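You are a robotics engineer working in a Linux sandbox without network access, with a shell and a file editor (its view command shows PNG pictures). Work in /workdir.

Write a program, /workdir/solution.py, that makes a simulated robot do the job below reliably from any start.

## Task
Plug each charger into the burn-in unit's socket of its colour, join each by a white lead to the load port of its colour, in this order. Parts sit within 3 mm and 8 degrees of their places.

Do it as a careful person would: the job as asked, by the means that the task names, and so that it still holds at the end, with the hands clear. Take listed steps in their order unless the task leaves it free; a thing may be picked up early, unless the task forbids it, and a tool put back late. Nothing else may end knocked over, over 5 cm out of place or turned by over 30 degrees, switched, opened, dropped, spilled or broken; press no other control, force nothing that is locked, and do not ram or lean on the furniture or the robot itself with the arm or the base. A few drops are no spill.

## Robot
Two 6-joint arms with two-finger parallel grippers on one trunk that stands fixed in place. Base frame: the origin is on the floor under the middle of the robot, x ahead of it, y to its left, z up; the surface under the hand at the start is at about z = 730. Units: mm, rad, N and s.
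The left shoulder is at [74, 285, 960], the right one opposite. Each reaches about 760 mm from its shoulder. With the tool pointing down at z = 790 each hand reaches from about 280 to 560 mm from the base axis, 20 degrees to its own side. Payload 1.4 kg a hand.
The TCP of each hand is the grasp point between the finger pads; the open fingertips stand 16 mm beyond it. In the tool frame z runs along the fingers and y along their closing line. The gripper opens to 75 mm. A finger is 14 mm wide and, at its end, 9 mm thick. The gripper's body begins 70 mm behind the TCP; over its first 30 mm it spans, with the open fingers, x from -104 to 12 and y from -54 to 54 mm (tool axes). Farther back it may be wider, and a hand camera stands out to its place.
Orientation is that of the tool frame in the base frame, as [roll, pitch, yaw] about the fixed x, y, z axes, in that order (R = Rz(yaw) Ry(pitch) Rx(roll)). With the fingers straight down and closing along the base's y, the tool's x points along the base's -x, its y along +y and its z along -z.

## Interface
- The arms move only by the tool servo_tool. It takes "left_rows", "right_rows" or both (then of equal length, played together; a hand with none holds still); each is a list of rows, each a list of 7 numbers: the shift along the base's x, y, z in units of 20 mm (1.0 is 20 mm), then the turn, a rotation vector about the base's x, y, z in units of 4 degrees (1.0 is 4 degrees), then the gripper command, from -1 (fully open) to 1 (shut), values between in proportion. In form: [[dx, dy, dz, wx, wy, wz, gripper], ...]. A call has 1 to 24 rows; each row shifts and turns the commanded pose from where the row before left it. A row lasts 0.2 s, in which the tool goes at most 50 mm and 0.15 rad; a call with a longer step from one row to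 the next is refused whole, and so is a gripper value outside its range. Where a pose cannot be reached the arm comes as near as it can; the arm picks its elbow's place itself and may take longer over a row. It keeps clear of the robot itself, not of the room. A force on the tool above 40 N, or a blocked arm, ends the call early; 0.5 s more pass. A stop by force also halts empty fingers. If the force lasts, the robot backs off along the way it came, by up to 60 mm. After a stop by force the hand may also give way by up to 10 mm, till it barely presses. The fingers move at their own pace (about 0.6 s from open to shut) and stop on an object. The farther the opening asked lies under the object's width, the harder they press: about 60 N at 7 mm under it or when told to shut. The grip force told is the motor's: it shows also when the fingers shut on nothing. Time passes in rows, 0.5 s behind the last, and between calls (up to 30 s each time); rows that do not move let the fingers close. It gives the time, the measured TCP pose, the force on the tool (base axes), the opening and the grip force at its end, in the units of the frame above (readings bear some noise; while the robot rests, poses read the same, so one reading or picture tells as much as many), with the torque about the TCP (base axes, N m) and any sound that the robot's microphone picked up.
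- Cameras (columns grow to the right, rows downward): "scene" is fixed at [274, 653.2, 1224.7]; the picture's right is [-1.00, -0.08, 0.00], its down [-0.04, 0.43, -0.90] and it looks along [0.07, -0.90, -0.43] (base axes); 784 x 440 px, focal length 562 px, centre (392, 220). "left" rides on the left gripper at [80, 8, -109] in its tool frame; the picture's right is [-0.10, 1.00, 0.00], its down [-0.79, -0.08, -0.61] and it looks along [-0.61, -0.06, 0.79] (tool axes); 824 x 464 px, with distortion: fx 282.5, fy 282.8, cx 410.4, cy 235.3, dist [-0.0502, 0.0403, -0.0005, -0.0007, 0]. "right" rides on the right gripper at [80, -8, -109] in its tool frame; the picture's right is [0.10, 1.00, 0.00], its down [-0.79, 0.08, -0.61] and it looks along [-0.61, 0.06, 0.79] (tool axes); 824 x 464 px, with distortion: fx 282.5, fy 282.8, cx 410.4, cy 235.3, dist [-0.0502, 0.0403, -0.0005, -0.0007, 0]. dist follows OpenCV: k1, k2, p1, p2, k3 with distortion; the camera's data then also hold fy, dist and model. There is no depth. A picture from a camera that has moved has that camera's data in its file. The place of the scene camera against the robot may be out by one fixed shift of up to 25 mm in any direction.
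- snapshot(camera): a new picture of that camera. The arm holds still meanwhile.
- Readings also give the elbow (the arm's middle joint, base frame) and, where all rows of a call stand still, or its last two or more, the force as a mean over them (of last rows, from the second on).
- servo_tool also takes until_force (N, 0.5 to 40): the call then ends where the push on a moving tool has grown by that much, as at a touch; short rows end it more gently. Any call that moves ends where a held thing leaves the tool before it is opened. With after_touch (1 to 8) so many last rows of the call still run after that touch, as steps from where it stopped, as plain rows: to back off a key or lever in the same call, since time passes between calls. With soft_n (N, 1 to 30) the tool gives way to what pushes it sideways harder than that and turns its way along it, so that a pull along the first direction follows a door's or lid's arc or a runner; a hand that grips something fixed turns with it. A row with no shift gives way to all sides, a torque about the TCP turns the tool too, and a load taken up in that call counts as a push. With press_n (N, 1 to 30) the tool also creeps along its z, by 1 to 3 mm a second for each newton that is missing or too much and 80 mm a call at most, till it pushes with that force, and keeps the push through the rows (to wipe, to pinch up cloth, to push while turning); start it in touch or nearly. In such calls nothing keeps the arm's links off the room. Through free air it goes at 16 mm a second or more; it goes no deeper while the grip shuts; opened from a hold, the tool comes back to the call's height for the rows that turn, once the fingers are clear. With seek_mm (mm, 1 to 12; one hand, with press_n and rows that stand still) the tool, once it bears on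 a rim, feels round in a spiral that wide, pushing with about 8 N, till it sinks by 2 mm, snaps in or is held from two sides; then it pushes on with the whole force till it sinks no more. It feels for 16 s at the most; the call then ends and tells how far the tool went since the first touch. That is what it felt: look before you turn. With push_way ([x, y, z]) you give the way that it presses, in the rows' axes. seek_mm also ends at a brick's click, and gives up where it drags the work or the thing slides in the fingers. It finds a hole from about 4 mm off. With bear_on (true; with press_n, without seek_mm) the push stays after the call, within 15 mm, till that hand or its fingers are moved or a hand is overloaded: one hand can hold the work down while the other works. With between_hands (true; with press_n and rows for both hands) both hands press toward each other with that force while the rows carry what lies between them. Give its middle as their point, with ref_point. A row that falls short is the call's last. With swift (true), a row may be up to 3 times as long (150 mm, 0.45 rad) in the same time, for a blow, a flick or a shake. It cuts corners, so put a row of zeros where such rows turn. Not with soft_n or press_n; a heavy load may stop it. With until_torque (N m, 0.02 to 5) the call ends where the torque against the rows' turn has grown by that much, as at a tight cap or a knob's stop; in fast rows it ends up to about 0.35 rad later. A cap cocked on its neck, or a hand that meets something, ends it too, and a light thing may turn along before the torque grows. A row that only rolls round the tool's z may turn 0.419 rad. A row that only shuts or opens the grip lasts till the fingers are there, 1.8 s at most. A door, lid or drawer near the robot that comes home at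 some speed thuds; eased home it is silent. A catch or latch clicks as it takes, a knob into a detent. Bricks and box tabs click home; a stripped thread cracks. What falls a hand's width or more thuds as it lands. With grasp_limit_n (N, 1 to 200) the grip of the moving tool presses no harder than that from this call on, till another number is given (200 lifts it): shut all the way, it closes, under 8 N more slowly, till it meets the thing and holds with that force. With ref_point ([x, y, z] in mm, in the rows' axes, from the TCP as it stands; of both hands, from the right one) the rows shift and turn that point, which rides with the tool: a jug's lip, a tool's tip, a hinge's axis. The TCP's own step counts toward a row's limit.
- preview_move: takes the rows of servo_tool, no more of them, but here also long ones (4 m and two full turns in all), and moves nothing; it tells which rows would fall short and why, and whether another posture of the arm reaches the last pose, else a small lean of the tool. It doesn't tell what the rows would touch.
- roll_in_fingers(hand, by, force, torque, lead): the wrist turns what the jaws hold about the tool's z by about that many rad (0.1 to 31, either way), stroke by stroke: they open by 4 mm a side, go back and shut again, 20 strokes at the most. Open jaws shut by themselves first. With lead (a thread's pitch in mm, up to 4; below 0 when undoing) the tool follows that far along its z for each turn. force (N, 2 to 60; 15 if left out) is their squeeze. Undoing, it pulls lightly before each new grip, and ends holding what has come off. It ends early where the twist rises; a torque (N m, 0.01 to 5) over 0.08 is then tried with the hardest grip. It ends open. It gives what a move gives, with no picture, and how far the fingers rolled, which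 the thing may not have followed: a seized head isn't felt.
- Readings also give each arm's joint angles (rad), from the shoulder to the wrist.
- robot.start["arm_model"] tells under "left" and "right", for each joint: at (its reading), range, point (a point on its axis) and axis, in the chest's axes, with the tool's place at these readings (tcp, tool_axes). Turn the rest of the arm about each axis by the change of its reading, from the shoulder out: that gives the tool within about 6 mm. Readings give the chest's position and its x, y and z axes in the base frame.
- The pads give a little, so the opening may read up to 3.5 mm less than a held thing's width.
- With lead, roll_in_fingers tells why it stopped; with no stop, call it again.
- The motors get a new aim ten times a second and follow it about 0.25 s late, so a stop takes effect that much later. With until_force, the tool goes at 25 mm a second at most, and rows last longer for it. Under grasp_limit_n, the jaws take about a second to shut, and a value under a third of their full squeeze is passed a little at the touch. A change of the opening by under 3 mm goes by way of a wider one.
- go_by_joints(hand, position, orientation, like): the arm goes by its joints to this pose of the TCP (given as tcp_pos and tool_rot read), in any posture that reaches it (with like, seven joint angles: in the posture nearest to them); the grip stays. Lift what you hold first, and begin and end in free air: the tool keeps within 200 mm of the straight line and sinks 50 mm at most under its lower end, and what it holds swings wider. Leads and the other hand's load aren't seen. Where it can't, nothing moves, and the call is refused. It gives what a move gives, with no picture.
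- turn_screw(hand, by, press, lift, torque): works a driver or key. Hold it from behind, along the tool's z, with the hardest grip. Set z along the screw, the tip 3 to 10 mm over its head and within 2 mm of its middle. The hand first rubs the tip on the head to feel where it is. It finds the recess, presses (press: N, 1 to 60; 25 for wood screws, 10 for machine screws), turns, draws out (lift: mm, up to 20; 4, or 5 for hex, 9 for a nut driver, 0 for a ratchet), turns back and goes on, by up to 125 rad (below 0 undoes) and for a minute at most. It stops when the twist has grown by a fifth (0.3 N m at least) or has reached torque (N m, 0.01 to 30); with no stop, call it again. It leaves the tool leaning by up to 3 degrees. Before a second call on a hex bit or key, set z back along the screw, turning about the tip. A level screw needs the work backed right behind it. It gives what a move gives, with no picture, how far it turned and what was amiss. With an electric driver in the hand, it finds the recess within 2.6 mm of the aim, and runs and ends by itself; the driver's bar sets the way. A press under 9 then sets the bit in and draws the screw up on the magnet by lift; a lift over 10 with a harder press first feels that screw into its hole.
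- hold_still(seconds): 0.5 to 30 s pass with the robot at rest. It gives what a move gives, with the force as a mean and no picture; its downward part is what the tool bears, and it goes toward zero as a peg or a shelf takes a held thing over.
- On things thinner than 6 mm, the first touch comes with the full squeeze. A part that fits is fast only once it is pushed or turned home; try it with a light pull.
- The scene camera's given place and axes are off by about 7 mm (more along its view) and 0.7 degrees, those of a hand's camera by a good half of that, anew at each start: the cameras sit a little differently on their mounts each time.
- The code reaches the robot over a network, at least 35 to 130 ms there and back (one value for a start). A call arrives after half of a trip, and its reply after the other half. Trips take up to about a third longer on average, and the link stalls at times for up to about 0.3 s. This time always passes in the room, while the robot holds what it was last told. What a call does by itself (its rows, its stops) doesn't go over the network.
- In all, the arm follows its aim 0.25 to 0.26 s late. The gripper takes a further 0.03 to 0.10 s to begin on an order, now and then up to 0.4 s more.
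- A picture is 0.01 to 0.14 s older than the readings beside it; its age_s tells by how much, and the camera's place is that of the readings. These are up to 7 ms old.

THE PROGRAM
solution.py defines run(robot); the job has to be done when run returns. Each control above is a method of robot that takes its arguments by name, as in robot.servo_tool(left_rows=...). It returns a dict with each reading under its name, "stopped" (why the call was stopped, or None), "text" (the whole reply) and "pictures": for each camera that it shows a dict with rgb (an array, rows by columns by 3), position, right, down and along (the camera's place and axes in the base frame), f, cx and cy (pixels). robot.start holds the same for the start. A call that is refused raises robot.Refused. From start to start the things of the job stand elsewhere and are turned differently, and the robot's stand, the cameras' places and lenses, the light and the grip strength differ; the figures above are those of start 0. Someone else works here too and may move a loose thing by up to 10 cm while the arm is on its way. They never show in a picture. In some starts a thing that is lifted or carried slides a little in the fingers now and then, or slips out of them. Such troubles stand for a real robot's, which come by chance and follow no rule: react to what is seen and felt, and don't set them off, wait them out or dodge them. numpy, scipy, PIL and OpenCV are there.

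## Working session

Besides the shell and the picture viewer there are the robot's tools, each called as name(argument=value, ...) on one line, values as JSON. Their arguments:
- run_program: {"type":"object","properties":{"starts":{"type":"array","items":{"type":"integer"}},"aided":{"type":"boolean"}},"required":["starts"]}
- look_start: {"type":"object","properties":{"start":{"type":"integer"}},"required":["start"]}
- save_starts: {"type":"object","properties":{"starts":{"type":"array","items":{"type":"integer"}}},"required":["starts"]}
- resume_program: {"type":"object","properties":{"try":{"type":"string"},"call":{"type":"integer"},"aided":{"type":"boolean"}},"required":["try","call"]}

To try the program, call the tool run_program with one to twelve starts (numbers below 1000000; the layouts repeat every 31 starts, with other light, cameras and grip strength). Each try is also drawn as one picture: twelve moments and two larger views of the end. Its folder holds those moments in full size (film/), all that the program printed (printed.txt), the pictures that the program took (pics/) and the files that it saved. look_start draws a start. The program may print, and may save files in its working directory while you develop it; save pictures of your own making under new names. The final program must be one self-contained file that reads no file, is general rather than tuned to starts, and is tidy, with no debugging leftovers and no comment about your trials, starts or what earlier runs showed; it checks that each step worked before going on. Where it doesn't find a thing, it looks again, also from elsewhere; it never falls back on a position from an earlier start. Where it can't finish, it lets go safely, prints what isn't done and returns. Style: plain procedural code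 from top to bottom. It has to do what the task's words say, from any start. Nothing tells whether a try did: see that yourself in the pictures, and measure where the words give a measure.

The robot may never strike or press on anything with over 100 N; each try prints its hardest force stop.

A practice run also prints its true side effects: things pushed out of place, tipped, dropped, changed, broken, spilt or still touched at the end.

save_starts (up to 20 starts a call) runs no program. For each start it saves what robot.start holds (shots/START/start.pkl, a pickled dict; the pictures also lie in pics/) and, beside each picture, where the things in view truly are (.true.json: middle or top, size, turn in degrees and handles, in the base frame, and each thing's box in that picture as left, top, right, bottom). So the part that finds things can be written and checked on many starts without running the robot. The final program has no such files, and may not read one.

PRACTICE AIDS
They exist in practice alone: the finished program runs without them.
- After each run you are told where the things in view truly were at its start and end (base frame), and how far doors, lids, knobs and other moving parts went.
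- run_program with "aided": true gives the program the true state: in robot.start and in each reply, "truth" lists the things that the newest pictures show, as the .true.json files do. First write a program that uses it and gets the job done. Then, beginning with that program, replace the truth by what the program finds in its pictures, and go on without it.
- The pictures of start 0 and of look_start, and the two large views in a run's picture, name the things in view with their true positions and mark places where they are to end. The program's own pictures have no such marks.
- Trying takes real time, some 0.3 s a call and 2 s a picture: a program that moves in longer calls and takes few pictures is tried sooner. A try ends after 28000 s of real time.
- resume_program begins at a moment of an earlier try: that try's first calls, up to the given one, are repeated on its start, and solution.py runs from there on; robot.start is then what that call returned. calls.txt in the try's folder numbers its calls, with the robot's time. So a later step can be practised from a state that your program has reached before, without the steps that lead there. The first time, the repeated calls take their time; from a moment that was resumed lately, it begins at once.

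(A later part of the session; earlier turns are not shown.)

```bash
cd /workdir; ls -la . dev runs | head -100; wc -l dev/*.py; cat dev/build.sh
```

```text
.:
total 80
drwxr-xr-x  7 agent agent  4096 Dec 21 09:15 .
drwxr-xr-x 22 root  root   4096 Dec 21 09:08 ..
drwxr-xr-x  2 agent agent  4096 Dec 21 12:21 dev
drwxr-xr-x  2 agent agent  4096 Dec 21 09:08 pics
drwxr-xr-x 37 agent agent  4096 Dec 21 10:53 runs
drwxr-xr-x 42 agent agent  4096 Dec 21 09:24 shots
-rw-r--r--  1 agent agent 52036 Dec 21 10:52 solution.py
drwxr-xr-x  3 agent agent  4096 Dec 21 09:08 start0

dev:
total 5928
drwxr-xr-x 2 agent agent    4096 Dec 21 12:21 .
drwxr-xr-x 7 agent agent    4096 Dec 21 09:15 ..
-rw-r--r-- 1 agent agent  897114 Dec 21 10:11 a.png
-rw-r--r-- 1 agent agent  461513 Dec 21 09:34 a1.png
-rw-r--r-- 1 agent agent  404500 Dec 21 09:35 a1narrow.png
-rw-r--r-- 1 agent agent  449839 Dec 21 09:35 a1wide.png
-rw-r--r-- 1 agent agent  514722 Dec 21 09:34 a6.png
-rw-r--r-- 1 agent agent  377391 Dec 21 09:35 a6narrow.png
-rw-r--r-- 1 agent agent  463810 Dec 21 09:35 a6wide.png
-rw-r--r-- 1 agent agent   16735 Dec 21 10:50 act.py
-rw-r--r-- 1 agent agent 1575042 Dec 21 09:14 b.png
-rw-r--r-- 1 agent agent     152 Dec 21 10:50 build.sh
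-rw-r--r-- 1 agent agent    1311 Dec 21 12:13 cmdlog.py
-rw-r--r-- 1 agent agent    8132 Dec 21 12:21 ctl.py
-rw-r--r-- 1 agent agent    2382 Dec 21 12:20 dv.py
-rw-r--r-- 1 agent agent     937 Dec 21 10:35 exp.py
-rw-r--r-- 1 agent agent    9101 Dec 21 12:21 find.py
-rw-r--r-- 1 agent agent    3525 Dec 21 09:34 fitparts.py
-rw-r--r-- 1 agent agent    2495 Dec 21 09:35 fitplugs.py
-rw-r--r-- 1 agent agent    3986 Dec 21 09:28 fitunit.py
-rw-r--r-- 1 agent agent    2556 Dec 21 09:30 fitunit2.py
-rw-r--r-- 1 agent agent    1274 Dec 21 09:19 kin.py
-rw-r--r-- 1 agent agent     723 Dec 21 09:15 lib0.py
-rw-r--r-- 1 agent agent  687220 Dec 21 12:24 m.png
-rw-r--r-- 1 agent agent     832 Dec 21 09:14 montage.py
-rw-r--r-- 1 agent agent    1434 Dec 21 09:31 o1.txt
-rw-r--r-- 1 agent agent    1490 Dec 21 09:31 o2.txt
-rw-r--r-- 1 agent agent    2366 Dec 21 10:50 rec.py
-rw-r--r-- 1 agent agent    1029 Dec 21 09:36 t1.py
-rw-r--r-- 1 agent agent     535 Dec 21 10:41 t10.py
-rw-r--r-- 1 agent agent    1198 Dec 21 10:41 t11.py
-rw-r--r-- 1 agent agent     821 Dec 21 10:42 t12.py
-rw-r--r-- 1 agent agent     520 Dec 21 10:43 t13.py
-rw-r--r-- 1 agent agent    2377 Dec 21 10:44 t14.py
-rw-r--r-- 1 agent agent    1223 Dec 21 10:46 t15.py
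-rw-r--r-- 1 agent agent    1388 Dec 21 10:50 t16.py
-rw-r--r-- 1 agent agent     375 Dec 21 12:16 t17.py
-rw-r--r-- 1 agent agent     603 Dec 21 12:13 t18.py
-rw-r--r-- 1 agent agent     885 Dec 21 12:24 t19.py
-rw-r--r-- 1 agent agent    1109 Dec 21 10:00 t2.py
-rw-r--r-- 1 agent agent     799 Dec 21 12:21 t20.py
-rw-r--r-- 1 agent agent    1022 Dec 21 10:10 t3.py
-rw-r--r-- 1 agent agent    1258 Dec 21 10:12 t4.py
-rw-r--r-- 1 agent agent     590 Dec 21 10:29 t5.py
-rw-r--r-- 1 agent agent     621 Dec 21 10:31 t6.py
-rw-r--r-- 1 agent agent     807 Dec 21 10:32 t7.py
-rw-r--r-- 1 agent agent     889 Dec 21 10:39 t8.py
-rw-r--r-- 1 agent agent     510 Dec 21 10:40 t9.py
-rw-r--r-- 1 agent agent    2683 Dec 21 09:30 unitviews.pkl
-rw-r--r-- 1 agent agent    1827 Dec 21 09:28 v0.py
-rw-r--r-- 1 agent agent    2683 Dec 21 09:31 views_005_start1.pkl
-rw-r--r-- 1 agent agent    2717 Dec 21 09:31 views_005_start6.pkl
-rw-r--r-- 1 agent agent   16324 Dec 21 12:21 vis.py

runs:
total 148
drwxr-xr-x 37 agent agent 4096 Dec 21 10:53 .
drwxr-xr-x  7 agent agent 4096 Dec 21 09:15 ..
drwxr-xr-x  3 agent agent 4096 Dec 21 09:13 002_start1
drwxr-xr-x  4 agent agent 4096 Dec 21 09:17 003_start0
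drwxr-xr-x  4 agent agent 4096 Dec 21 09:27 005_start1
drwxr-xr-x  4 agent agent 4096 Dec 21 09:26 005_start6
drwxr-xr-x  4 agent agent 4096 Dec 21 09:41 006_start0
drwxr-xr-x  4 agent agent 4096 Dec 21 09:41 006_start1
drwxr-xr-x  4 agent agent 4096 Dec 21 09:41 006_start6
drwxr-xr-x  3 agent agent 4096 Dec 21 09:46 007_start1
drwxr-xr-x  4 agent agent 4096 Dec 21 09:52 008_start1
drwxr-xr-x  4 agent agent 4096 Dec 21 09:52 008_start6
drwxr-xr-x  4 agent agent 4096 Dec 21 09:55 009_start0
drwxr-xr-x  4 agent agent 4096 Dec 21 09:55 009_start1
drwxr-xr-x  4 agent agent 4096 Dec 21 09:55 009_start6
drwxr-xr-x  4 agent agent 4096 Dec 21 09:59 010_start0
drwxr-xr-x  4 agent agent 4096 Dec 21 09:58 010_start1
drwxr-xr-x  4 agent agent 4096 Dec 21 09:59 010_start6
drwxr-xr-x  4 agent agent 4096 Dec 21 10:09 011_start0
drwxr-xr-x  4 agent agent 4096 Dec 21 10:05 011_start1
drwxr-xr-x  4 agent agent 4096 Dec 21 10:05 011_start6
drwxr-xr-x  4 agent agent 4096 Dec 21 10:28 012_start0
drwxr-xr-x  4 agent agent 4096 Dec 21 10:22 012_start1
drwxr-xr-x  4 agent agent 4096 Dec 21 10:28 012_start6
drwxr-xr-x  4 agent agent 4096 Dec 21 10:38 013_start10
drwxr-xr-x  4 agent agent 4096 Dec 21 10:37 013_start11
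drwxr-xr-x  4 agent agent 4096 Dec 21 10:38 013_start12
drwxr-xr-x  4 agent agent 4096 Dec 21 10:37 013_start2
drwxr-xr-x  4 agent agent 4096 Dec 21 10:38 013_start3
drwxr-xr-x  4 agent agent 4096 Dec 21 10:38 013_start4
drwxr-xr-x  4 agent agent 4096 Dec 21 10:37 013_start5
  331 dev/act.py
   24 dev/cmdlog.py
  193 dev/ctl.py
   38 dev/dv.py
   16 dev/exp.py
  176 dev/find.py
   63 dev/fitparts.py
   50 dev/fitplugs.py
   77 dev/fitunit.py
   48 dev/fitunit2.py
   30 dev/kin.py
   12 dev/lib0.py
   14 dev/montage.py
   44 dev/rec.py
   17 dev/t1.py
   13 dev/t10.py
   24 dev/t11.py
   18 dev/t12.py
   10 dev/t13.py
   38 dev/t14.py
   19 dev/t15.py
   19 dev/t16.py
    8 dev/t17.py
   12 dev/t18.py
   16 dev/t19.py
   27 dev/t2.py
   15 dev/t20.py
   23 dev/t3.py
   24 dev/t4.py
   12 dev/t5.py
   16 dev/t6.py
   17 dev/t7.py
   18 dev/t8.py
   12 dev/t9.py
   34 dev/v0.py
  342 dev/vis.py
 1850 total
cd /workdir; cat dev/vis.py dev/find.py dev/ctl.py dev/act.py dev/rec.py $1 > solution.py; python -c "import ast;ast.parse(open('solution.py').read())"
```

```bash
cd /workdir; cat dev/vis.py
```

```text
import cv2
import numpy as np
from scipy.optimize import linear_sum_assignment
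from scipy.spatial.transform import Rotation

# ---------------------------------------------------------------- poses

def pose(shift=(0, 0, 0), turn=(0, 0, 0)):
    """A 4 x 4 pose from a shift (mm) and a rotation vector (degrees)."""
    T = np.eye(4)
    T[:3, :3] = Rotation.from_rotvec(np.array(turn, float), degrees=True).as_matrix()
    T[:3, 3] = shift
    return T


def inv(T):
    return np.linalg.inv(T)


def apply(T, points):
    return np.asarray(points, float) @ T[:3, :3].T + T[:3, 3]


def six(T):
    """Shift and rotation vector of a pose, as six numbers."""
    return np.r_[T[:3, 3], Rotation.from_matrix(T[:3, :3]).as_rotvec(degrees=True)]


def raised(T, height):
    return pose((0, 0, height)) @ T


def heading_of(T):
    return np.degrees(np.arctan2(T[1, 0], T[0, 0]))


def unit_length(v):
    return v / np.maximum(np.linalg.norm(v, axis=-1, keepdims=True), 1e-9)

# ---------------------------------------------------------------- pictures

def project(pic, points):
    """Pixels of points given in the camera's frame."""
    z = np.maximum(points[..., 2], 5.0)
    x, y = np.clip(points[..., 0] / z, -3, 3), np.clip(points[..., 1] / z, -3, 3)
    k1, k2, p1, p2, k3 = pic["dist"]
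    r2 = x * x + y * y
    radial = 1 + r2 * (k1 + r2 * (k2 + r2 * k3))
    u = x * radial + 2 * p1 * x * y + p2 * (r2 + 2 * x * x)
    v = y * radial + p1 * (r2 + 2 * y * y) + 2 * p2 * x * y
    return np.stack([pic["f"] * u + pic["cx"] - 0.5, pic["fy"] * v + pic["cy"] - 0.5], -1)


def rays(pic, pixels):
    """Directions of sight through pixels, in the camera's frame."""
    lens = np.array([[pic["f"], 0, pic["cx"] - 0.5], [0, pic["fy"], pic["cy"] - 0.5], [0, 0, 1]])
    flat = cv2.undistortPoints(np.array(pixels, float).reshape(-1, 1, 2), lens, np.array(pic["dist"], float))
    return np.c_[flat.reshape(-1, 2), np.ones(len(flat))]


def sample(image, pixels):
    """Values of an image at a two-dimensional array of pixels."""
    pixels = pixels.astype(np.float32)
    return cv2.remap(image, pixels[..., 0], pixels[..., 1], cv2.INTER_CUBIC, borderMode=cv2.BORDER_REPLICATE)


def in_view(pic, pixels):
    """Which pixels lie in the picture and aren't hidden by the hand."""
    rows, columns = pic["clear"].shape
    u, v = np.moveaxis(np.clip(np.round(pixels), 0, (columns - 1, rows - 1)).astype(int), -1, 0)
    return pic["clear"][v, u]


def add_layers(pic):
    """Grey images in each of which one kind of surface stands out bright."""
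    rgb = cv2.GaussianBlur(pic["rgb"].astype(np.float32), (0, 0), 0.6)
    r, g, b = cv2.split(rgb)
    low, high = np.minimum(np.minimum(r, g), b), np.maximum(np.maximum(r, g), b)
    mat = np.median(r[:150] / (g[:150] + 1))
    pic["light"] = np.median(high[:150]) + 1
    pic["on mat"] = (r < (mat + 1) / 2 * g) & (b < g)
    pic["layers"] = {"white": low, "off mat": 2 * np.maximum(r - mat * g, 0), "bright": high, "dark": -high,
                     "yellow": r - b, "orange": r - b, "pink": r - g, "purple": b - g, "blue": b - g}
    pic["clear"] = np.pad(np.ones(np.subtract(g.shape, 6), bool), 3)


def paint(image, pixels, value):
    cv2.fillConvexPoly(image, cv2.convexHull(np.round(pixels).astype(np.int32)), float(value))


def hide(pic, bodies):
    """Mark what convex bodies cover; their corners are in the camera's frame."""
    hidden = np.zeros(pic["clear"].shape, np.uint8)
    for corners in bodies:
        paint(hidden, project(pic, corners), 1)
    pic["clear"] = pic["clear"] & (cv2.dilate(hidden, np.ones((3, 3))) == 0)


def hide_hand(pic, tool, opening):
    fingers = [(part + (0, opening / 2, 0)) * (1, side, 1) for part in (FINGERTIP, FINGER_ROOT) for side in (-1, 1)]
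    hide(pic, [apply(tool, corners) for corners in fingers + [PALM]])

# ---------------------------------------------------------------- outlines

def rectangle(x, y, z, width, height, corner, step, hole=False):
    """Points on the straight sides of a rectangle across x, and their outward directions."""
    points, outward = [], []
    for side in (-1, 1):
        for length, along, out in ((width, (0, 1, 0), (0, 0, side * height / 2)), (height, (0, 0, 1), (0, side * width / 2, 0))):
            n = max(2, round((length - 2 * corner) / step))
            t = ((np.arange(n) + 0.5) / n - 0.5) * (length - 2 * corner)
            points.append(np.add((x, y, z), out) + np.outer(t, along))
            outward.append(np.tile(np.sign(out), (n, 1)))
    return np.vstack(points), np.vstack(outward) * (-1.0 if hole else 1.0)


def flat_edges(pic, T, points, outward):
    """Edges that are drawn on a face across x: their points and their outward directions in the picture."""
    here = project(pic, apply(T, points))
    along = project(pic, apply(T, points + 0.1 * np.cross(outward, (1, 0, 0)))) - here
    out = project(pic, apply(T, points + 0.1 * outward)) - here
    normals = unit_length(along[:, ::-1] * (1, -1))
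    return points, normals * np.sign(np.sum(normals * out, 1))[:, None]


def silhouette(pic, T, vertices, step=1.5):
    """The outline of a convex body: its points and their outward directions in the picture."""
    pixels = project(pic, apply(T, vertices))
    ring = cv2.convexHull(pixels.astype(np.float32), returnPoints=False).ravel()
    sides = np.roll(pixels[ring], -1, 0) - pixels[ring]
    lengths = np.linalg.norm(sides, axis=1)
    ends = np.cumsum(lengths)
    at = np.linspace(0, ends[-1], int(np.clip(ends[-1] / step, 12, 300)), endpoint=False)
    k = np.searchsorted(ends, at, side="right")
    rest = ((ends[k] - at) / lengths[k])[:, None]
    points = vertices[ring[k]] * rest + vertices[np.roll(ring, -1)[k]] * (1 - rest)
    return points, unit_length(sides[k][:, ::-1] * (1, -1))


def rounded_body(rings, width, height, corner):
    """Vertices of a body along x with a rounded cross-section; rings holds (x, inset)."""
    angles = np.radians(np.linspace(0, 90, 7 if corner > 4 else 4))
    vertices = []
    for x, inset in rings:
        radius = max(corner - inset, 0.0)
        y = width / 2 - inset - radius + radius * np.cos(angles)
        z = height / 2 - inset - radius + radius * np.sin(angles)
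        vertices += [np.c_[np.full(len(y), x), sy * y, sz * z] for sy in (-1, 1) for sz in (-1, 1)]
    return np.vstack(vertices)


def find_edges(pic, layer, pixels, normals, reach):
    """For each outline point: how far out the layer drops most steeply, and by how much per pixel."""
    steps = np.arange(-reach - 1, reach + 1.01, 0.5)
    profile = sample(pic["layers"][layer], pixels[:, None] + steps[:, None] * normals[:, None])
    drop = profile[:, :-2] - profile[:, 2:]
    peak = (drop[:, 1:-1] >= drop[:, :-2]) & (drop[:, 1:-1] > drop[:, 2:])
    steps = steps[2:-2]
    merit = drop[:, 1:-1] * peak * (1 - 0.5 * (steps / reach) ** 2)
    if layer in ("white", "off mat"):
        merit = merit / (profile[:, 4:] + 10)
    k = np.argmax(merit, axis=1)
    i = np.arange(len(k))
    before, top, after = drop[i, k], drop[i, k + 1], drop[i, k + 2]
    between = np.clip(0.5 * (before - after) / np.minimum(before - 2 * top + after, -1e-6), -1, 1)
    return steps[k] + 0.5 * between, top * peak[i, k] * in_view(pic, pixels)


def fit(pic, outline, T, expected, spread, reaches):
    """Refine the pose T of a thing in the camera's frame till its outline lies on the picture's edges.

    The thing is expected at a pose, give or take spread (mm and degrees, in its own axes).
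    Returns the pose and the share of the outline that agrees with the picture.
    """
    nudges = [pose(v[:3], v[3:]) for v in 0.01 * np.eye(6)]
    spread = np.array(spread, float)
    for reach in reaches:
        points, normals, targets, weights, shown = [], [], [], [], 0
        for layer, X, N in outline(pic, T):
            if len(X):
                pixels = project(pic, apply(T, X))
                shift, drop = find_edges(pic, layer, pixels, N, reach)
                shown += in_view(pic, pixels).sum()
                points.append(X), normals.append(N), targets.append(pixels + shift[:, None] * N)
                weights.append(np.clip((drop - 2.5) / 6, 0, 1))
        X, N, target, weight = np.vstack(points), np.vstack(normals), np.vstack(targets), np.concatenate(weights)
        for scale in (reach / 2, reach / 4, max(reach / 6, 0.35)):
            pixels = project(pic, apply(T, X))
            miss = np.sum((target - pixels) * N, 1)
            J = np.stack([np.sum((project(pic, apply(T @ d, X)) - pixels) * N, 1) / 0.01 for d in nudges], 1)
            w = weight / (1 + (miss / scale) ** 2) ** 2
            step = np.linalg.solve(J.T @ (J * w[:, None]) + np.diag(spread ** -2),
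                                   J.T @ (w * miss) - six(inv(expected) @ T) / spread ** 2)
            T = T @ pose(step[:3], step[3:])
    return T, np.sum(weight * (np.abs(miss) < 0.7)) / max(shown, 30)

# ---------------------------------------------------------------- the things' shapes

BAY_PITCH = 104.0
LOAD_OFFSET = -48.1
PORT_HEIGHT = 26.7
UNIT_LEFT, UNIT_RIGHT, UNIT_TOP = 250, -290, 74.3
BAYS = [(2 - k) * BAY_PITCH for k in range(5)]
HUES = {"orange": 22, "yellow": 48, "blue": 220, "purple": 275, "pink": 340}
CHARGER_LENGTH = 44.1
PLUG_LENGTH = 25.0
SIZES = {"charger": (38.0, 20.0), "wide": (17.0, 11.0), "narrow": (13.0, 10.0)}
LENGTHS = {"charger": CHARGER_LENGTH, "wide": PLUG_LENGTH, "narrow": PLUG_LENGTH}
TIPS = {"charger": 16.0, "wide": 9.0, "narrow": 6.5}


def joined(pieces):
    return np.vstack([p[0] for p in pieces]), np.vstack([p[1] for p in pieces])


PLATE_EDGES = joined([edge for y in BAYS for edge in (
    rectangle(0, y, PORT_HEIGHT, 46.4, 26.5, 4.5, 4), rectangle(0, y + LOAD_OFFSET, PORT_HEIGHT, 20.5, 16.2, 3, 3),
    rectangle(0, y - 6.35, PORT_HEIGHT, 2.7, 7.6, 1, 3, True), rectangle(0, y + 6.35, PORT_HEIGHT, 2.7, 7.6, 1, 3, True),
    rectangle(0, y + LOAD_OFFSET, PORT_HEIGHT, 9.65, 3.6, 1.2, 2, True))]
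    + [(np.array([(0, y, UNIT_TOP) for y in range(-284, 250, 7)]), np.tile((0, 0, -1.0), (77, 1)))])
PANEL_EDGES = joined([rectangle(0, y - 18.1, PORT_HEIGHT + 4.15, 96.2, 52.0, 5, 6) for y in BAYS])
CHARGER_BODY = rounded_body([(0, 2), (-0.6, 0.6), (-2, 0), (3 - CHARGER_LENGTH, 0)], 39.1, 20.1, 10.05)
CHARGER_CAP = rounded_body([(3 - CHARGER_LENGTH, 1.3), (0.5 - CHARGER_LENGTH, 1.3), (-CHARGER_LENGTH, 1.8)], 39.1, 20.1, 10.05)
CHARGER_PORT = rectangle(-CHARGER_LENGTH, 0, 0, 13.0, 5.3, 0.7, 0.7, True)
PLUG_RINGS = [(0, 1.5), (-0.45, 0.45), (-1.5, 0), (1.5 - PLUG_LENGTH, 0), (0.45 - PLUG_LENGTH, 0.45), (-PLUG_LENGTH, 1.5)]
PLUG_BODIES = {kind: rounded_body(PLUG_RINGS, *SIZES[kind], 1.5) for kind in ("wide", "narrow")}
PLUG_TIPS = {"wide": rounded_body([(0, 0), (8.6, 0)], 11.8, 4.5, 0.3), "narrow": rounded_body([(0, 0), (6.4, 0)], 8.2, 2.5, 1.2)}
PLUG_TAIL = rounded_body([(-PLUG_LENGTH, 0), (-PLUG_LENGTH - 10, 0.9)], 7, 7, 3.5)
FINGERTIP = np.array([(6.5, 0, 16), (6.5, 2.6, 16), (-6.5, 0, 16), (-6.5, 2.6, 16), (-21, 0, -8), (8.5, 0, -8), (8.5, 8, -8)])
FINGER_ROOT = np.array([(-21, 0, -8), (8.5, 0, -8), (8.5, 8, -8), (11, 22, -45), (13, 22, -72), (13, 0, -72), (-70, 0, -60)])
PALM = np.array([(x, y, z) for x, z in ((12, -70), (22, -115), (-20, -70)) for y in (-37, 37)])


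def box_of(kind, margin=0.0):
    """The corners of a part's body, whose front is at x = 0."""
    y, z = np.divide(SIZES[kind], 2) + margin
    return np.array([(x, sy * y, sz * z) for x in (margin, -LENGTHS[kind] - margin) for sy in (-1, 1) for sz in (-1, 1)])


def unit_outline(pic, T):
    return [("white", *flat_edges(pic, T, *PLATE_EDGES)), ("bright", *flat_edges(pic, T, *PANEL_EDGES))]


def charger_outline(colour):
    def outline(pic, T):
        X, N = silhouette(pic, T, CHARGER_BODY)
        body = X[:, 0] > 3.5 - CHARGER_LENGTH
        if inv(T)[0, 3] > -CHARGER_LENGTH - 10:
            return [(colour, X, N)]
        Y, M = silhouette(pic, T, CHARGER_CAP)
        cap = Y[:, 0] < 0.6 - CHARGER_LENGTH
        return [(colour, X[body], N[body]), ("white", Y[cap], M[cap]), ("white", *flat_edges(pic, T, *CHARGER_PORT))]
    return outline


def plug_outline(kind, layer):
    def outline(pic, T):
        pieces = [silhouette(pic, T, body, 1.2) for body in (PLUG_BODIES[kind], PLUG_TIPS[kind], PLUG_TAIL)]
        pixels = [project(pic, apply(T, X)) for X, N in pieces]
        edges = []
        for k, (X, N) in enumerate(pieces):
            free = X[:, 0] > -PLUG_LENGTH - 8
            for j in {0, 1, 2} - {k}:
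                outside = np.max(pixels[k] @ pieces[j][1].T - np.sum(pixels[j] * pieces[j][1], 1), axis=1)
                free &= outside > (1 if k else -0.7)
            edges.append((X[free], N[free]))
        return [(layer, *joined(edges))]
    return outline


def outline_of(thing, layer="white"):
    return charger_outline(thing["colour"]) if thing["kind"] == "charger" else plug_outline(thing["kind"], layer)


def finger_outline(opening):
    def outline(pic, T):
        edges = [silhouette(pic, T, (FINGERTIP + (0, opening / 2, 0)) * (1, side, 1), 0.7) for side in (-1, 1)]
        return [("dark", X[X[:, 2] > -5], N[X[:, 2] > -5]) for X, N in edges]
    return outline


def slide_onto(pic, outline, T, span, rolls=(0,)):
    """Swing a pose about the camera, by up to span degrees, to where its outline meets the most edges."""
    swings = np.arange(-span, span + 0.1, 0.5)
    turns = np.array([(a, b, c) for a in swings for b in swings for c in rolls])
    score = -0.1 * np.sum(turns ** 2, 1)
    for layer, X, N in outline(pic, T):
        pixels = project(pic, apply(T, X))
        seen = in_view(pic, pixels)
        if seen.any():
            per_degree = np.array([project(pic, apply(pose(turn=axis) @ T, X[seen])) - pixels[seen] for axis in np.eye(3)])
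            spots, image = pixels[seen] + np.tensordot(turns, per_degree, 1), pic["layers"][layer]
            score += np.clip(sample(image, spots - 1.6 * N[seen]) - sample(image, spots + 1.6 * N[seen]), -10, 20).sum(1)
    return pose(turn=turns[np.argmax(score)]) @ T


def told_camera(pic):
    """The camera's pose in the base frame, as the robot tells it."""
    T = pose(pic["position"])
    T[:3, :3] = Rotation.from_matrix(np.column_stack([pic["right"], pic["down"], pic["along"]])).as_matrix()
    return T


def socket_plates(pic, facing):
    """Middles, in the camera's frame, of the pale plates that show two slots."""
    found = []
    for level in np.geomspace(30, 220, 14):
        contours, tree = cv2.findContours(np.uint8(pic["layers"]["white"] > level), cv2.RETR_CCOMP, cv2.CHAIN_APPROX_NONE)
        holes = np.bincount(tree[0][:, 3] + 1, minlength=len(contours) + 1)[1:] if contours else []
        for k in np.flatnonzero(np.equal(holes, 2)):
            sight = rays(pic, contours[k])
            hull = cv2.convexHull(np.float32(sight[:, :2]))
            area = cv2.contourArea(np.float32(sight[:, :2]))
            if area * pic["f"] ** 2 > 200 and area > 0.9 * cv2.contourArea(hull):
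                m = cv2.moments(hull)
                ray = np.array([m["m10"] / m["m00"], m["m01"] / m["m00"], 1])
                place = ray * np.sqrt(1130 * abs(ray @ facing) / area)
                if all(np.linalg.norm(place - other) > 40 for other in found):
                    found.append(place)
    return found


def search_unit(pic):
    """The unit's pose in the camera's frame, found without knowing where it stands, and how well it fits."""
    ahead, left, up = told_camera(pic)[:3, :3]
    plates = sorted(socket_plates(pic, ahead), key=lambda p: -p @ left)
    best = (None, 0.0)
    for k, first in enumerate(plates):
        for last in plates[k + 1:]:
            apart = np.linalg.norm(first - last) / BAY_PITCH
            bays = round(apart)
            y = unit_length(first - last)
            if not 1 <= bays <= 4 or abs(apart / bays - 1) > 0.12 or y @ left < 0.85:
                continue
            T = np.eye(4)
            x = unit_length(np.cross(y, up))
            T[:3, :3] = np.column_stack([x, y, np.cross(x, y)])
            for bay in BAYS[:5 - bays]:
                T[:3, 3] = first * bays / apart - T[:3, :3] @ (0, bay, PORT_HEIGHT)
                result = fit(pic, unit_outline, T, T, (30, 30, 30, 5, 5, 8), (5, 3, 2, 1.5))
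                best = max(best, result, key=lambda r: r[1])
    return best
```

```bash
cd /workdir; cat dev/find.py
```

```text
# ---------------------------------------------------------------- finding things on the table

MAP_CORNER = np.array([-380, -420])
MAP_POINTS = np.dstack(np.mgrid[0:380, 0:860]) + MAP_CORNER
MAP_X, MAP_Y = MAP_POINTS[..., 0], MAP_POINTS[..., 1]


def top_view(pic, image, height):
    """An image laid onto a level plane: one cell a millimetre, rows along the unit's x, columns along its y."""
    points = apply(inv(pic["camera"]), np.dstack([MAP_POINTS, np.full(MAP_X.shape, height)]))
    pixels = project(pic, points)
    seen = in_view(pic, pixels) & (np.linalg.norm(points, axis=2) < np.minimum(2.2 * points[..., 2], 520))
    return sample(np.float32(image), pixels) * seen


def on_map(image, points):
    """Values of a map under points of the unit's frame."""
    cells = np.clip(np.round(points[..., :2] - MAP_CORNER), 0, np.subtract(MAP_X.shape, 1)).astype(int)
    return image[cells[..., 0], cells[..., 1]]


def paleness(pic):
    """From 0 on the mat to 1 on white things, whatever the light."""
    surround = cv2.medianBlur(np.uint8(pic["layers"]["bright"]), 61).astype(np.float32)
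    return np.clip(pic["layers"]["white"] / np.clip(surround, 0.6 * pic["light"], 1.3 * pic["light"]) - 0.7, 0, 1)


def lying(kind, x, y, heading):
    return pose((x, y, SIZES[kind][1] / 2), (0, 0, heading))


def middle_of(thing):
    return apply(thing["pose"], (-LENGTHS[thing["kind"]] / 2, 0, 0))


def best_lying(pic, guesses):
    """Of several guesses at a lying thing, the one that fits the picture best, with its pose refined."""
    results = []
    for guess in guesses:
        length = LENGTHS[guess["kind"]]
        expected = inv(pic["camera"]) @ guess["pose"] @ pose((length / 2, 0, 0))
        T, share = fit(pic, outline_of(guess, "off mat"), expected, expected, (15, 15, 0.7, 0.5, 0.5, 12), (6, 5, 4, 3, 2, 1.5))
        axis = project(pic, apply(T, np.linspace((-length - 20, 0, 0), (20, 0, 0), 20)))
        merit = share * (1 + in_view(pic, axis).mean()) / 2
        if guess["kind"] == "charger":  # Its white cap tells the back from the front.
            cap = project(pic, apply(T, np.linspace((1 - length, -8, 8.5), (1 - length, 8, 8.5), 9)))[None]
            low, high = (sample(pic["layers"][layer], cap) for layer in ("white", "bright"))
            merit += 0.5 * np.mean(np.clip((2 * low - high) / pic["light"], 0, 1) * in_view(pic, cap))
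        results.append(dict(guess, pose=pic["camera"] @ T, share=share, merit=merit))
    return max(results, key=lambda thing: thing["merit"])


def plug_pattern(heading):
    """What a plug and the first of its cable look like from above, about the middle of its body."""
    x, y = np.moveaxis(np.dstack(np.mgrid[-36:37, -36:37]) @ pose(turn=(0, 0, heading))[:2, :2], 2, 0)
    y = np.abs(y)
    body, cable = (np.abs(x) < 12) & (y < 5.5), (x < -13) & (x > -32) & (y < 2.5)
    around = (np.abs(x) < 12) & (y > 12) & (y < 16) | (x < -19) & (x > -32) & (y > 6) & (y < 11) | (x > 26) & (x < 34) & (y < 6)
    return np.float32(0.65 * body / body.sum() + 0.35 * cable / cable.sum() - 0.7 * around / around.sum())


def find_plugs(pic):
    """The plugs that lie in view."""
    pale = top_view(pic, paleness(pic), 7)
    matches = np.array([cv2.filter2D(pale, -1, plug_pattern(heading)) for heading in range(0, 360, 10)])
    best = matches.max(0)
    found = []
    for i, j in np.argwhere((best > 0.7) & (best == cv2.dilate(best, np.ones((13, 13)))) & (MAP_X < -12)):
        heading = 10 * np.argmax(matches[:, i, j])
        found.append(best_lying(pic, [{"kind": kind, "pose": lying(kind, *MAP_POINTS[i, j], heading)} for kind in PLUG_BODIES]))
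    return found


def hue_offset(rgb, hue):
    hsv = cv2.cvtColor(np.float32(rgb), cv2.COLOR_RGB2HSV)
    return np.where(hsv[..., 1] > 0.2, np.abs((hsv[..., 0] - hue + 180) % 360 - 180), 180)


def find_chargers(pic, colour):
    """The chargers of a colour that lie in view."""
    patches = (top_view(pic, hue_offset(pic["rgb"], HUES[colour]) < 16, 14) > 0.5) & (MAP_X < -8)
    patches = cv2.morphologyEx(np.uint8(patches), cv2.MORPH_OPEN, np.ones((9, 9)))
    stats, middles = cv2.connectedComponentsWithStats(patches)[2:]
    found = []
    for area, middle in zip(stats[1:, cv2.CC_STAT_AREA], middles[1:, ::-1] + MAP_CORNER):
        if 700 < area < 4000:
            found.append(best_lying(pic, [{"kind": "charger", "colour": colour, "pose": lying("charger", *middle, heading)}
                                          for heading in range(0, 360, 30)]))
    return found


def bay_colours(pic):
    """The colour of each bay's panel, from left to right."""
    spots = np.array([[(0, y + across, up) for across in range(-60, 25, 3) for up in (39, 53)] for y in BAYS])
    pixels = project(pic, apply(inv(pic["camera"]), spots))
    rgb, seen = sample(pic["rgb"], pixels), in_view(pic, pixels)
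    votes = np.array([np.sum((hue_offset(rgb, hue) < 16) & seen, 1) for hue in HUES.values()])
    return [list(HUES)[k] for k in linear_sum_assignment(votes.T, maximize=True)[1]]


def cable_tracks(pic, plug):
    """Where smooth white tracks of about a lead's length end that start at a plug: x, y, heading and cost."""
    pale = cv2.GaussianBlur(top_view(pic, paleness(pic), 2), (0, 0), 1)
    eye = pic["camera"][:3, 3]
    behind = apply(plug, [(-PLUG_LENGTH - 6, 0, 0), (-PLUG_LENGTH - 10, 0, 0)]) - eye
    first, second = (eye + behind * (2 - eye[2]) / behind[:, 2:])[:, :2]
    tracks = np.array([[*second, np.arctan2(*(second - first)[::-1]), 0]])
    bends = np.radians([-28, -14, -6, 0, 6, 14, 28])
    ends = []
    for length in range(0, 285, 3):
        bend = np.tile(bends, len(tracks))
        tracks = np.repeat(tracks, len(bends), 0)
        tracks[:, 2] += bend
        tracks[:, :2] += 3 * np.c_[np.cos(tracks[:, 2]), np.sin(tracks[:, 2])]
        tracks[:, 3] += 1 - np.minimum(on_map(pale, tracks) / 0.6, 1) + 4 * bend ** 2
        tracks = tracks[np.argsort(tracks[:, 3])]
        distinct = np.unique(np.round(tracks[:, :3] / (2, 2, 0.2)), axis=0, return_index=True)[1]
        tracks = tracks[np.sort(distinct)[:800]]
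        if length > 175:
            ends.append(tracks)
    return np.vstack(ends)


def lead_cost(tracks, plug):
    """How far the best of these tracks is from being a cable that runs into this lying plug."""
    apart = np.linalg.norm(tracks[:, :2] - apply(plug, (-PLUG_LENGTH - 10, 0, 0))[:2], axis=1)
    askew = 1 - np.cos(tracks[:, 2] - np.radians(heading_of(plug)))
    return np.min(tracks[:, 3] + np.maximum(apart - 3, 0) / 2 + 10 * askew)


def height_map(table, leave_out):
    """How high things stand on the table, all but one."""
    heights = table["clutter"].copy()
    for thing in table["lying"] + table["plugged"]:
        if thing is not leave_out:
            corners = apply(thing["pose"], box_of(thing["kind"]))
            paint(heights, (corners[:, :2] - MAP_CORNER)[:, ::-1], corners[:, 2].max())
    return heights


def read_table(pics, colours, plugged):
    """What pictures from above show: the lying things, the bare mat and the height of whatever else is there."""
    found = []
    for pic in pics:
        hide(pic, [apply(inv(pic["camera"]) @ part["pose"], box_of(part["kind"], 1.5)) for part in plugged])
        found += find_plugs(pic) + [thing for colour in colours for thing in find_chargers(pic, colour)]
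    things = []
    for thing in sorted(found, key=lambda t: -t["merit"]):
        apart = [np.linalg.norm(middle_of(thing) - middle_of(other)) / SIZES[other["kind"]][0] for other in things]
        if thing["share"] > 0.55 and min(apart, default=1) > 0.75:
            things.append(thing)
    seen = np.any([top_view(pic, pic["clear"], 0) > 0.5 for pic in pics], 0)
    bare = np.any([cv2.erode(top_view(pic, pic["on mat"], 0), np.ones((5, 5))) > 0.5 for pic in pics], 0)
    beside = (MAP_Y > UNIT_LEFT) | (MAP_Y < UNIT_RIGHT)
    bulky = cv2.morphologyEx(np.uint8(seen & ~bare & beside), cv2.MORPH_OPEN, np.ones((25, 25)))
    for thing in things:
        bulky[np.linalg.norm(MAP_POINTS - middle_of(thing)[:2], axis=2) < 40] = 0
    clutter = bulky * (30 + cv2.distanceTransform(bulky, cv2.DIST_L2, 3))
    clutter[-1, ~beside[-1]] = UNIT_TOP
    return {"pics": pics, "lying": things, "plugged": plugged, "bare": bare, "clutter": clutter}


def free_places(table, kind, near, keep_clear):
    """A few places with room for a thing and the fingers, nearest first, none before the sockets at keep_clear."""
    behind, ahead, aside = (48, 18, 31) if kind == "charger" else (36, 12, 22)
    room = cv2.erode(np.uint8(table["bare"]), np.ones((behind + ahead, 2 * aside)), anchor=(aside, behind))
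    distance = np.linalg.norm((MAP_POINTS - near) * (1.5, 1), axis=2)
    distance[(room == 0) | (MAP_X < -170) | (MAP_X > -28)] = np.inf
    for y in keep_clear:
        distance[(np.abs(MAP_Y - y) < 46) & (MAP_X > -110)] = np.inf
    places = []
    while len(places) < 6 and np.isfinite(distance.min()):
        places.append(MAP_POINTS.reshape(-1, 2)[np.argmin(distance)])
        distance[np.linalg.norm(MAP_POINTS - places[-1], axis=2) < 40] = np.inf
    return places
```

```bash
cd /workdir; cat dev/ctl.py; cat dev/rec.py
```

```text
# ---------------------------------------------------------------- arms

STIFFNESS = np.array([300, 300, 300, 300, 12, 12, 12]) * 1000.0


def tool_pose(shift, tilt, yaw=0.0):
    """The tool with its fingers down, leaning ahead by tilt."""
    return pose(shift, (0, 0, yaw)) @ pose(turn=(0, 180 - tilt, 0))


def take_readings(arm, reply):
    name = arm["name"]
    arm["read"] = pose(reply[name + "_tcp_pos"])
    arm["read"][:3, :3] = Rotation.from_euler("xyz", reply[name + "_tool_rot"]).as_matrix()
    arm["opening"] = reply[name + "_grip_width"]
    arm["angles"] = np.array(reply[name + "_joint angles"])
    arm["heard"] += str(reply.get("heard", ""))
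    arm["force"] = np.array(reply[name + "_contact_force"])  #D


def new_arm(robot, name):
    arm = {"robot": robot, "name": name, "side": 1 if name == "left" else -1, "grip": -1.0, "fixes": [], "heard": ""}
    take_readings(arm, robot.start)
    arm["aim"] = arm["read"].copy()
    return arm


def row_between(arm, start, goal):
    return np.r_[(goal[:3, 3] - start[:3, 3]) / 20, six(goal @ inv(start))[3:] / 4, arm["grip"]]


def follow(arm, goals, step=30.0):
    """Go through poses in the base frame, a row or more to each; False if the arm was stopped or fell short."""
    rows = []
    for goal in goals:
        row = row_between(arm, arm["aim"], goal)
        n = int(1 + max(np.linalg.norm(row[:3]) * 20 / step, np.linalg.norm(row[3:6]) * 4 / 6))
        rows += [[*(row[:6] / n).tolist(), arm["grip"]]] * n
        arm["aim"] = goal
    for k in range(0, len(rows), 24):
        reply = arm["robot"].servo_tool(**{arm["name"] + "_rows": rows[k:k + 24]})
        take_readings(arm, reply)
        if reply["stopped"] or "out of reach" in reply["text"]:
            P_("   STOP", arm["name"], note(arm["robot"])[:260])  #D
            arm["aim"] = arm["read"].copy()
            return False
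    return True


def set_opening(arm, opening, wait=True):
    arm["grip"] = float(np.clip(1 - opening / 37.5, -1, 1))
    if wait:
        follow(arm, [arm["aim"]] * 2)


def note_fix(arm, true):
    """Remember where the tool truly was at this reading, and from all such pairs how the unit is turned."""
    arm["fixes"].append((arm["read"], true))
    read, seen = (np.array([complex(*pair[k][:2, 3]) for pair in arm["fixes"]]) for k in (0, 1))
    by_sight = np.exp(1j * np.radians(six(true @ inv(arm["read"]))[5]))
    by_travel = np.vdot(read - read.mean(), seen - seen.mean())
    arm["heading"] = pose(turn=(0, 0, np.degrees(np.angle(by_travel + 3000 * by_sight))))[:3, :3]


def in_unit(arm):
    """Where the tool truly is in the unit's frame."""
    read, true = arm["fixes"][-1]
    result = pose(true[:3, 3] + arm["heading"] @ (arm["read"][:3, 3] - read[:3, 3]))
    result[:3, :3] = true[:3, :3] @ read[:3, :3].T @ arm["read"][:3, :3]
    return result


def in_base(arm, T):
    """The reading at which the tool truly stands at a pose in the unit's frame."""
    read, true = arm["fixes"][-1]
    result = pose(read[:3, 3] + arm["heading"].T @ (T[:3, 3] - true[:3, 3]))
    result[:3, :3] = read[:3, :3] @ true[:3, :3].T @ T[:3, :3]
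    return result


def go(arm, *goals, step=30.0):
    """Go through poses in the unit's frame and come to rest at the last."""
    return follow(arm, [in_base(arm, goal) for goal in goals + goals[-1:] * 2], step)


def in_reach(arm, *goals):
    """Whether the arm gets through poses in the unit's frame, with some way to spare about the last."""
    last = goals[-1]
    spare = [pose((x, y, 0)) @ pose(last[:3, 3], (0, 0, turn)) @ pose(-last[:3, 3]) @ last
             for x, y, turn in ((10, -10 * arm["side"], 6), (-8, 0, -6))]
    poses = [arm["aim"]] + [in_base(arm, goal) for goal in [*goals, *spare]]
    rows = [row_between(arm, a, b).tolist() for a, b in zip(poses, poses[1:])]
    try:
        return "every row is in reach" in arm["robot"].preview_move(**{arm["name"] + "_rows": rows})["text"]
    except arm["robot"].Refused:
        return False


def rise(arm):
    """Draw the hand up, clear of all that is on the table."""
    height = in_unit(arm)[2, 3] if arm["fixes"] else np.inf
    if height < 90:
        go(arm, raised(in_unit(arm), 95 - height))


def park(arm):
    goal = tool_pose((300, 330 * arm["side"], 970), 0)
    for _ in range(3):
        if np.linalg.norm(arm["read"][:3, 3] - goal[:3, 3]) > 20:
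            rise(arm)
            follow(arm, [goal])


def chain(arm, angles):
    """The tool's pose at these joint angles, and each joint's axis with a point on it."""
    model = arm["robot"].start["arm_model"][arm["name"]]
    T, axes, points = np.eye(4), [], []
    for angle, at, point, axis in zip(angles, model["at"], model["point"], model["axis"]):
        axes.append(T[:3, :3] @ axis)
        points.append(apply(T, point))
        T = T @ pose(point, np.degrees(angle - at) * np.array(axis)) @ pose(-np.array(point))
    tool = pose(model["tcp"])
    tool[:3, :3] = np.transpose(model["tool_axes"])
    return T @ tool, np.array(axes), np.array(points)


def wound_up(arm, force, tip):
    """How far the command must lead the tool, in tool axes, for its soft joints to push with a force at a tip."""
    tool, axes, points = chain(arm, arm["angles"])
    torques = np.cross(axes, apply(tool, tip) - points) @ force
    torques[2] = 0
    return inv(tool) @ chain(arm, arm["angles"] + torques / STIFFNESS)[0]

# ---------------------------------------------------------------- looking

def photo(arm):
    pic = dict(arm["robot"].snapshot(camera=arm["name"])["pictures"][arm["name"]])
    add_layers(pic)
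    return pic


def look(arm):
    """A picture, with the camera's pose in the unit's frame as the unit's face shows it."""
    pic = photo(arm)
    hide_hand(pic, inv(arm["mount"]), arm["opening"])
    camera = in_unit(arm) @ arm["mount"]
    spread = (15, 15, 15, 2, 2 if camera[2, 3] > 75 else 0.05, 2)  # From low down the face hardly shows the pitch.
    for span, rolls in ((1.5, (0,)), (4.5, range(-3, 4))):
        start = slide_onto(pic, unit_outline, inv(camera), span, rolls)
        T, share = fit(pic, unit_outline, start, inv(camera), spread, (6, 4, 4, 3, 3, 2, 1.5))
        if share > 0.6:
            break
    pic["fixed"] = share > 0.45
    if pic["fixed"]:
        note_fix(arm, inv(T) @ inv(arm["mount"]))
    pic["camera"] = in_unit(arm) @ arm["mount"]
    pic["note"] = "U%.2f %.1f" % (share, np.linalg.norm(inv(T)[:3, 3] - camera[:3, 3]))  #D
    return pic


def get_bearings(arm):
    """Find the unit, and where the camera truly sits on the hand; gives the picture, or None without the unit."""
    y, yaw = (40, -15) if arm["name"] == "left" else (-190, 0)
    for x, aside, z in ((380, 0, 890), (350, -60, 920), (400, 50, 880), (330, 0, 960)):
        follow(arm, [tool_pose((x, y + aside, z), 50, yaw)] * 4)
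        pic = photo(arm)
        told = inv(told_camera(pic)) @ arm["read"]
        outline = finger_outline(arm["opening"])
        T, fingers = fit(pic, outline, slide_onto(pic, outline, told, 5), told, (8, 8, 8, 0.3, 0.3, 0.3), (4, 3, 2, 1.5))
        unit, share = search_unit(pic)
        P_("bearings %.2f %.2f" % (fingers, share), six(inv(T)))  #D
        if share > 0.75 and fingers > 0.35:
            arm["mount"], pic["camera"] = inv(T), inv(unit)
            note_fix(arm, inv(unit) @ T)
            return pic
    return None


def survey(arms, colours, plugged, thorough):
    """Look the table over from above with the right hand's camera, from more places if thorough."""
    arm = arms["right"]
    park(arms["left"])
    rise(arm)
    set_opening(arm, 0, wait=False)
    pics = []
    for y, x, z in [(190, 330, 860), (90, 300, 890), (0, 330, 860), (-110, 300, 890), (-220, 330, 860)][not thorough::2 - thorough]:
        goal = tool_pose((x, in_base(arm, pose((-260, y, 150)))[1, 3], z), 10)
        if follow(arm, [goal] * 3) or follow(arm, [goal] * 3):
            pics.append(look(arm))
    table = read_table([pic for pic in pics if pic["fixed"]] or [look(arm)], colours, plugged)
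    P_(arm["robot"].n, "t=%d SURVEY" % arm["robot"].t, [p["note"] for p in pics], show(table))  #D
    return table

import pickle, time, os, traceback
np.set_printoptions(precision=1, suppress=True, linewidth=250)
class Rec:
    def __init__(s,robot):
        s.robot=robot; s.start=robot.start; s.Refused=robot.Refused; s.log=[]; s.n=0; s.t=0; s.moved=None; s.last=robot.start
    def __getattr__(s,name):
        f=getattr(s.robot,name)
        def call(**k):
            r=f(**k); s.n+=1; s.last=r; s.t=r.get('time_s',s.t); s.moved=r if name=='servo_tool' else s.moved
            s.log.append((name,k,{a:(b if a!='pictures' else {c:{x:y for x,y in p.items() if x!='rgb'} for c,p in b.items()}) for a,b in r.items()}))
            if s.n>LIMIT[0]: raise SystemError('call limit')
            return r
        return call
LIMIT=[2500]
def save_state(name,rb,**k):
    arms=k['arms']; k['arms']={h:{x:y for x,y in a.items() if x!='robot'} for h,a in arms.items()}
    pickle.dump(k,open(name+'.pkl','wb')); P_('STATE',name,'call',rb.n)
def load_state(f,rb):
    k=pickle.load(open(f,'rb'))
    for a in k['arms'].values(): a['robot']=rb
    return k
work=run
def run(robot):
    rb=Rec(robot)
    try: work(rb)
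    except Exception: P_(traceback.format_exc()); print('EXC')
    finally: pickle.dump((dict(rb.start,pictures=None),rb.log),open('log.pkl','wb')); P_('END',rb.n,rb.t)
LOG=[]
def P_(*a):
    if not LOG: LOG.append(open('out.txt','w'))
    print(*a,file=LOG[0],flush=True)
def note(rb):
    return ' | '.join(l for l in rb.moved['text'].split('\n') if not l.startswith(('left_','right_','chest','right joints','left joints','time_s')))
NT=[0]
def show(table):
    NT[0]+=1
    pickle.dump(dict(table,pics=[{k:v for k,v in p.items() if k not in('layers','on mat')} for p in table['pics']],clutter=np.uint8(np.minimum(table['clutter'],255))),open('table%02d.pkl'%NT[0],'wb'))
    return '#%d '%NT[0]+' '.join('%s(%d,%d,%d)%d'%(t.get('colour',t['kind'])[:2],*t['pose'][:2,3],heading_of(t['pose']),100*t['share']) for t in sorted(table['lying'],key=lambda t:(t['kind']!='charger',-t['pose'][1,3])))
def truth_near(arm,T):
    ts=[t for t in arm['robot'].last.get('truth',[]) if 'lead' not in t['name']]
    if not ts: return ''
    p=in_base(arm,T@pose((-12,0,0)))[:3,3]; t=min(ts,key=lambda t:np.linalg.norm(t['centre']-p))
    return '%s%s y%s t%s'%(t['name'][:2],[int(v) for v in t['centre']],t.get('yaw',0)+90,t.get('tilt')) if np.linalg.norm(t['centre']-p)<45 else ''
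```

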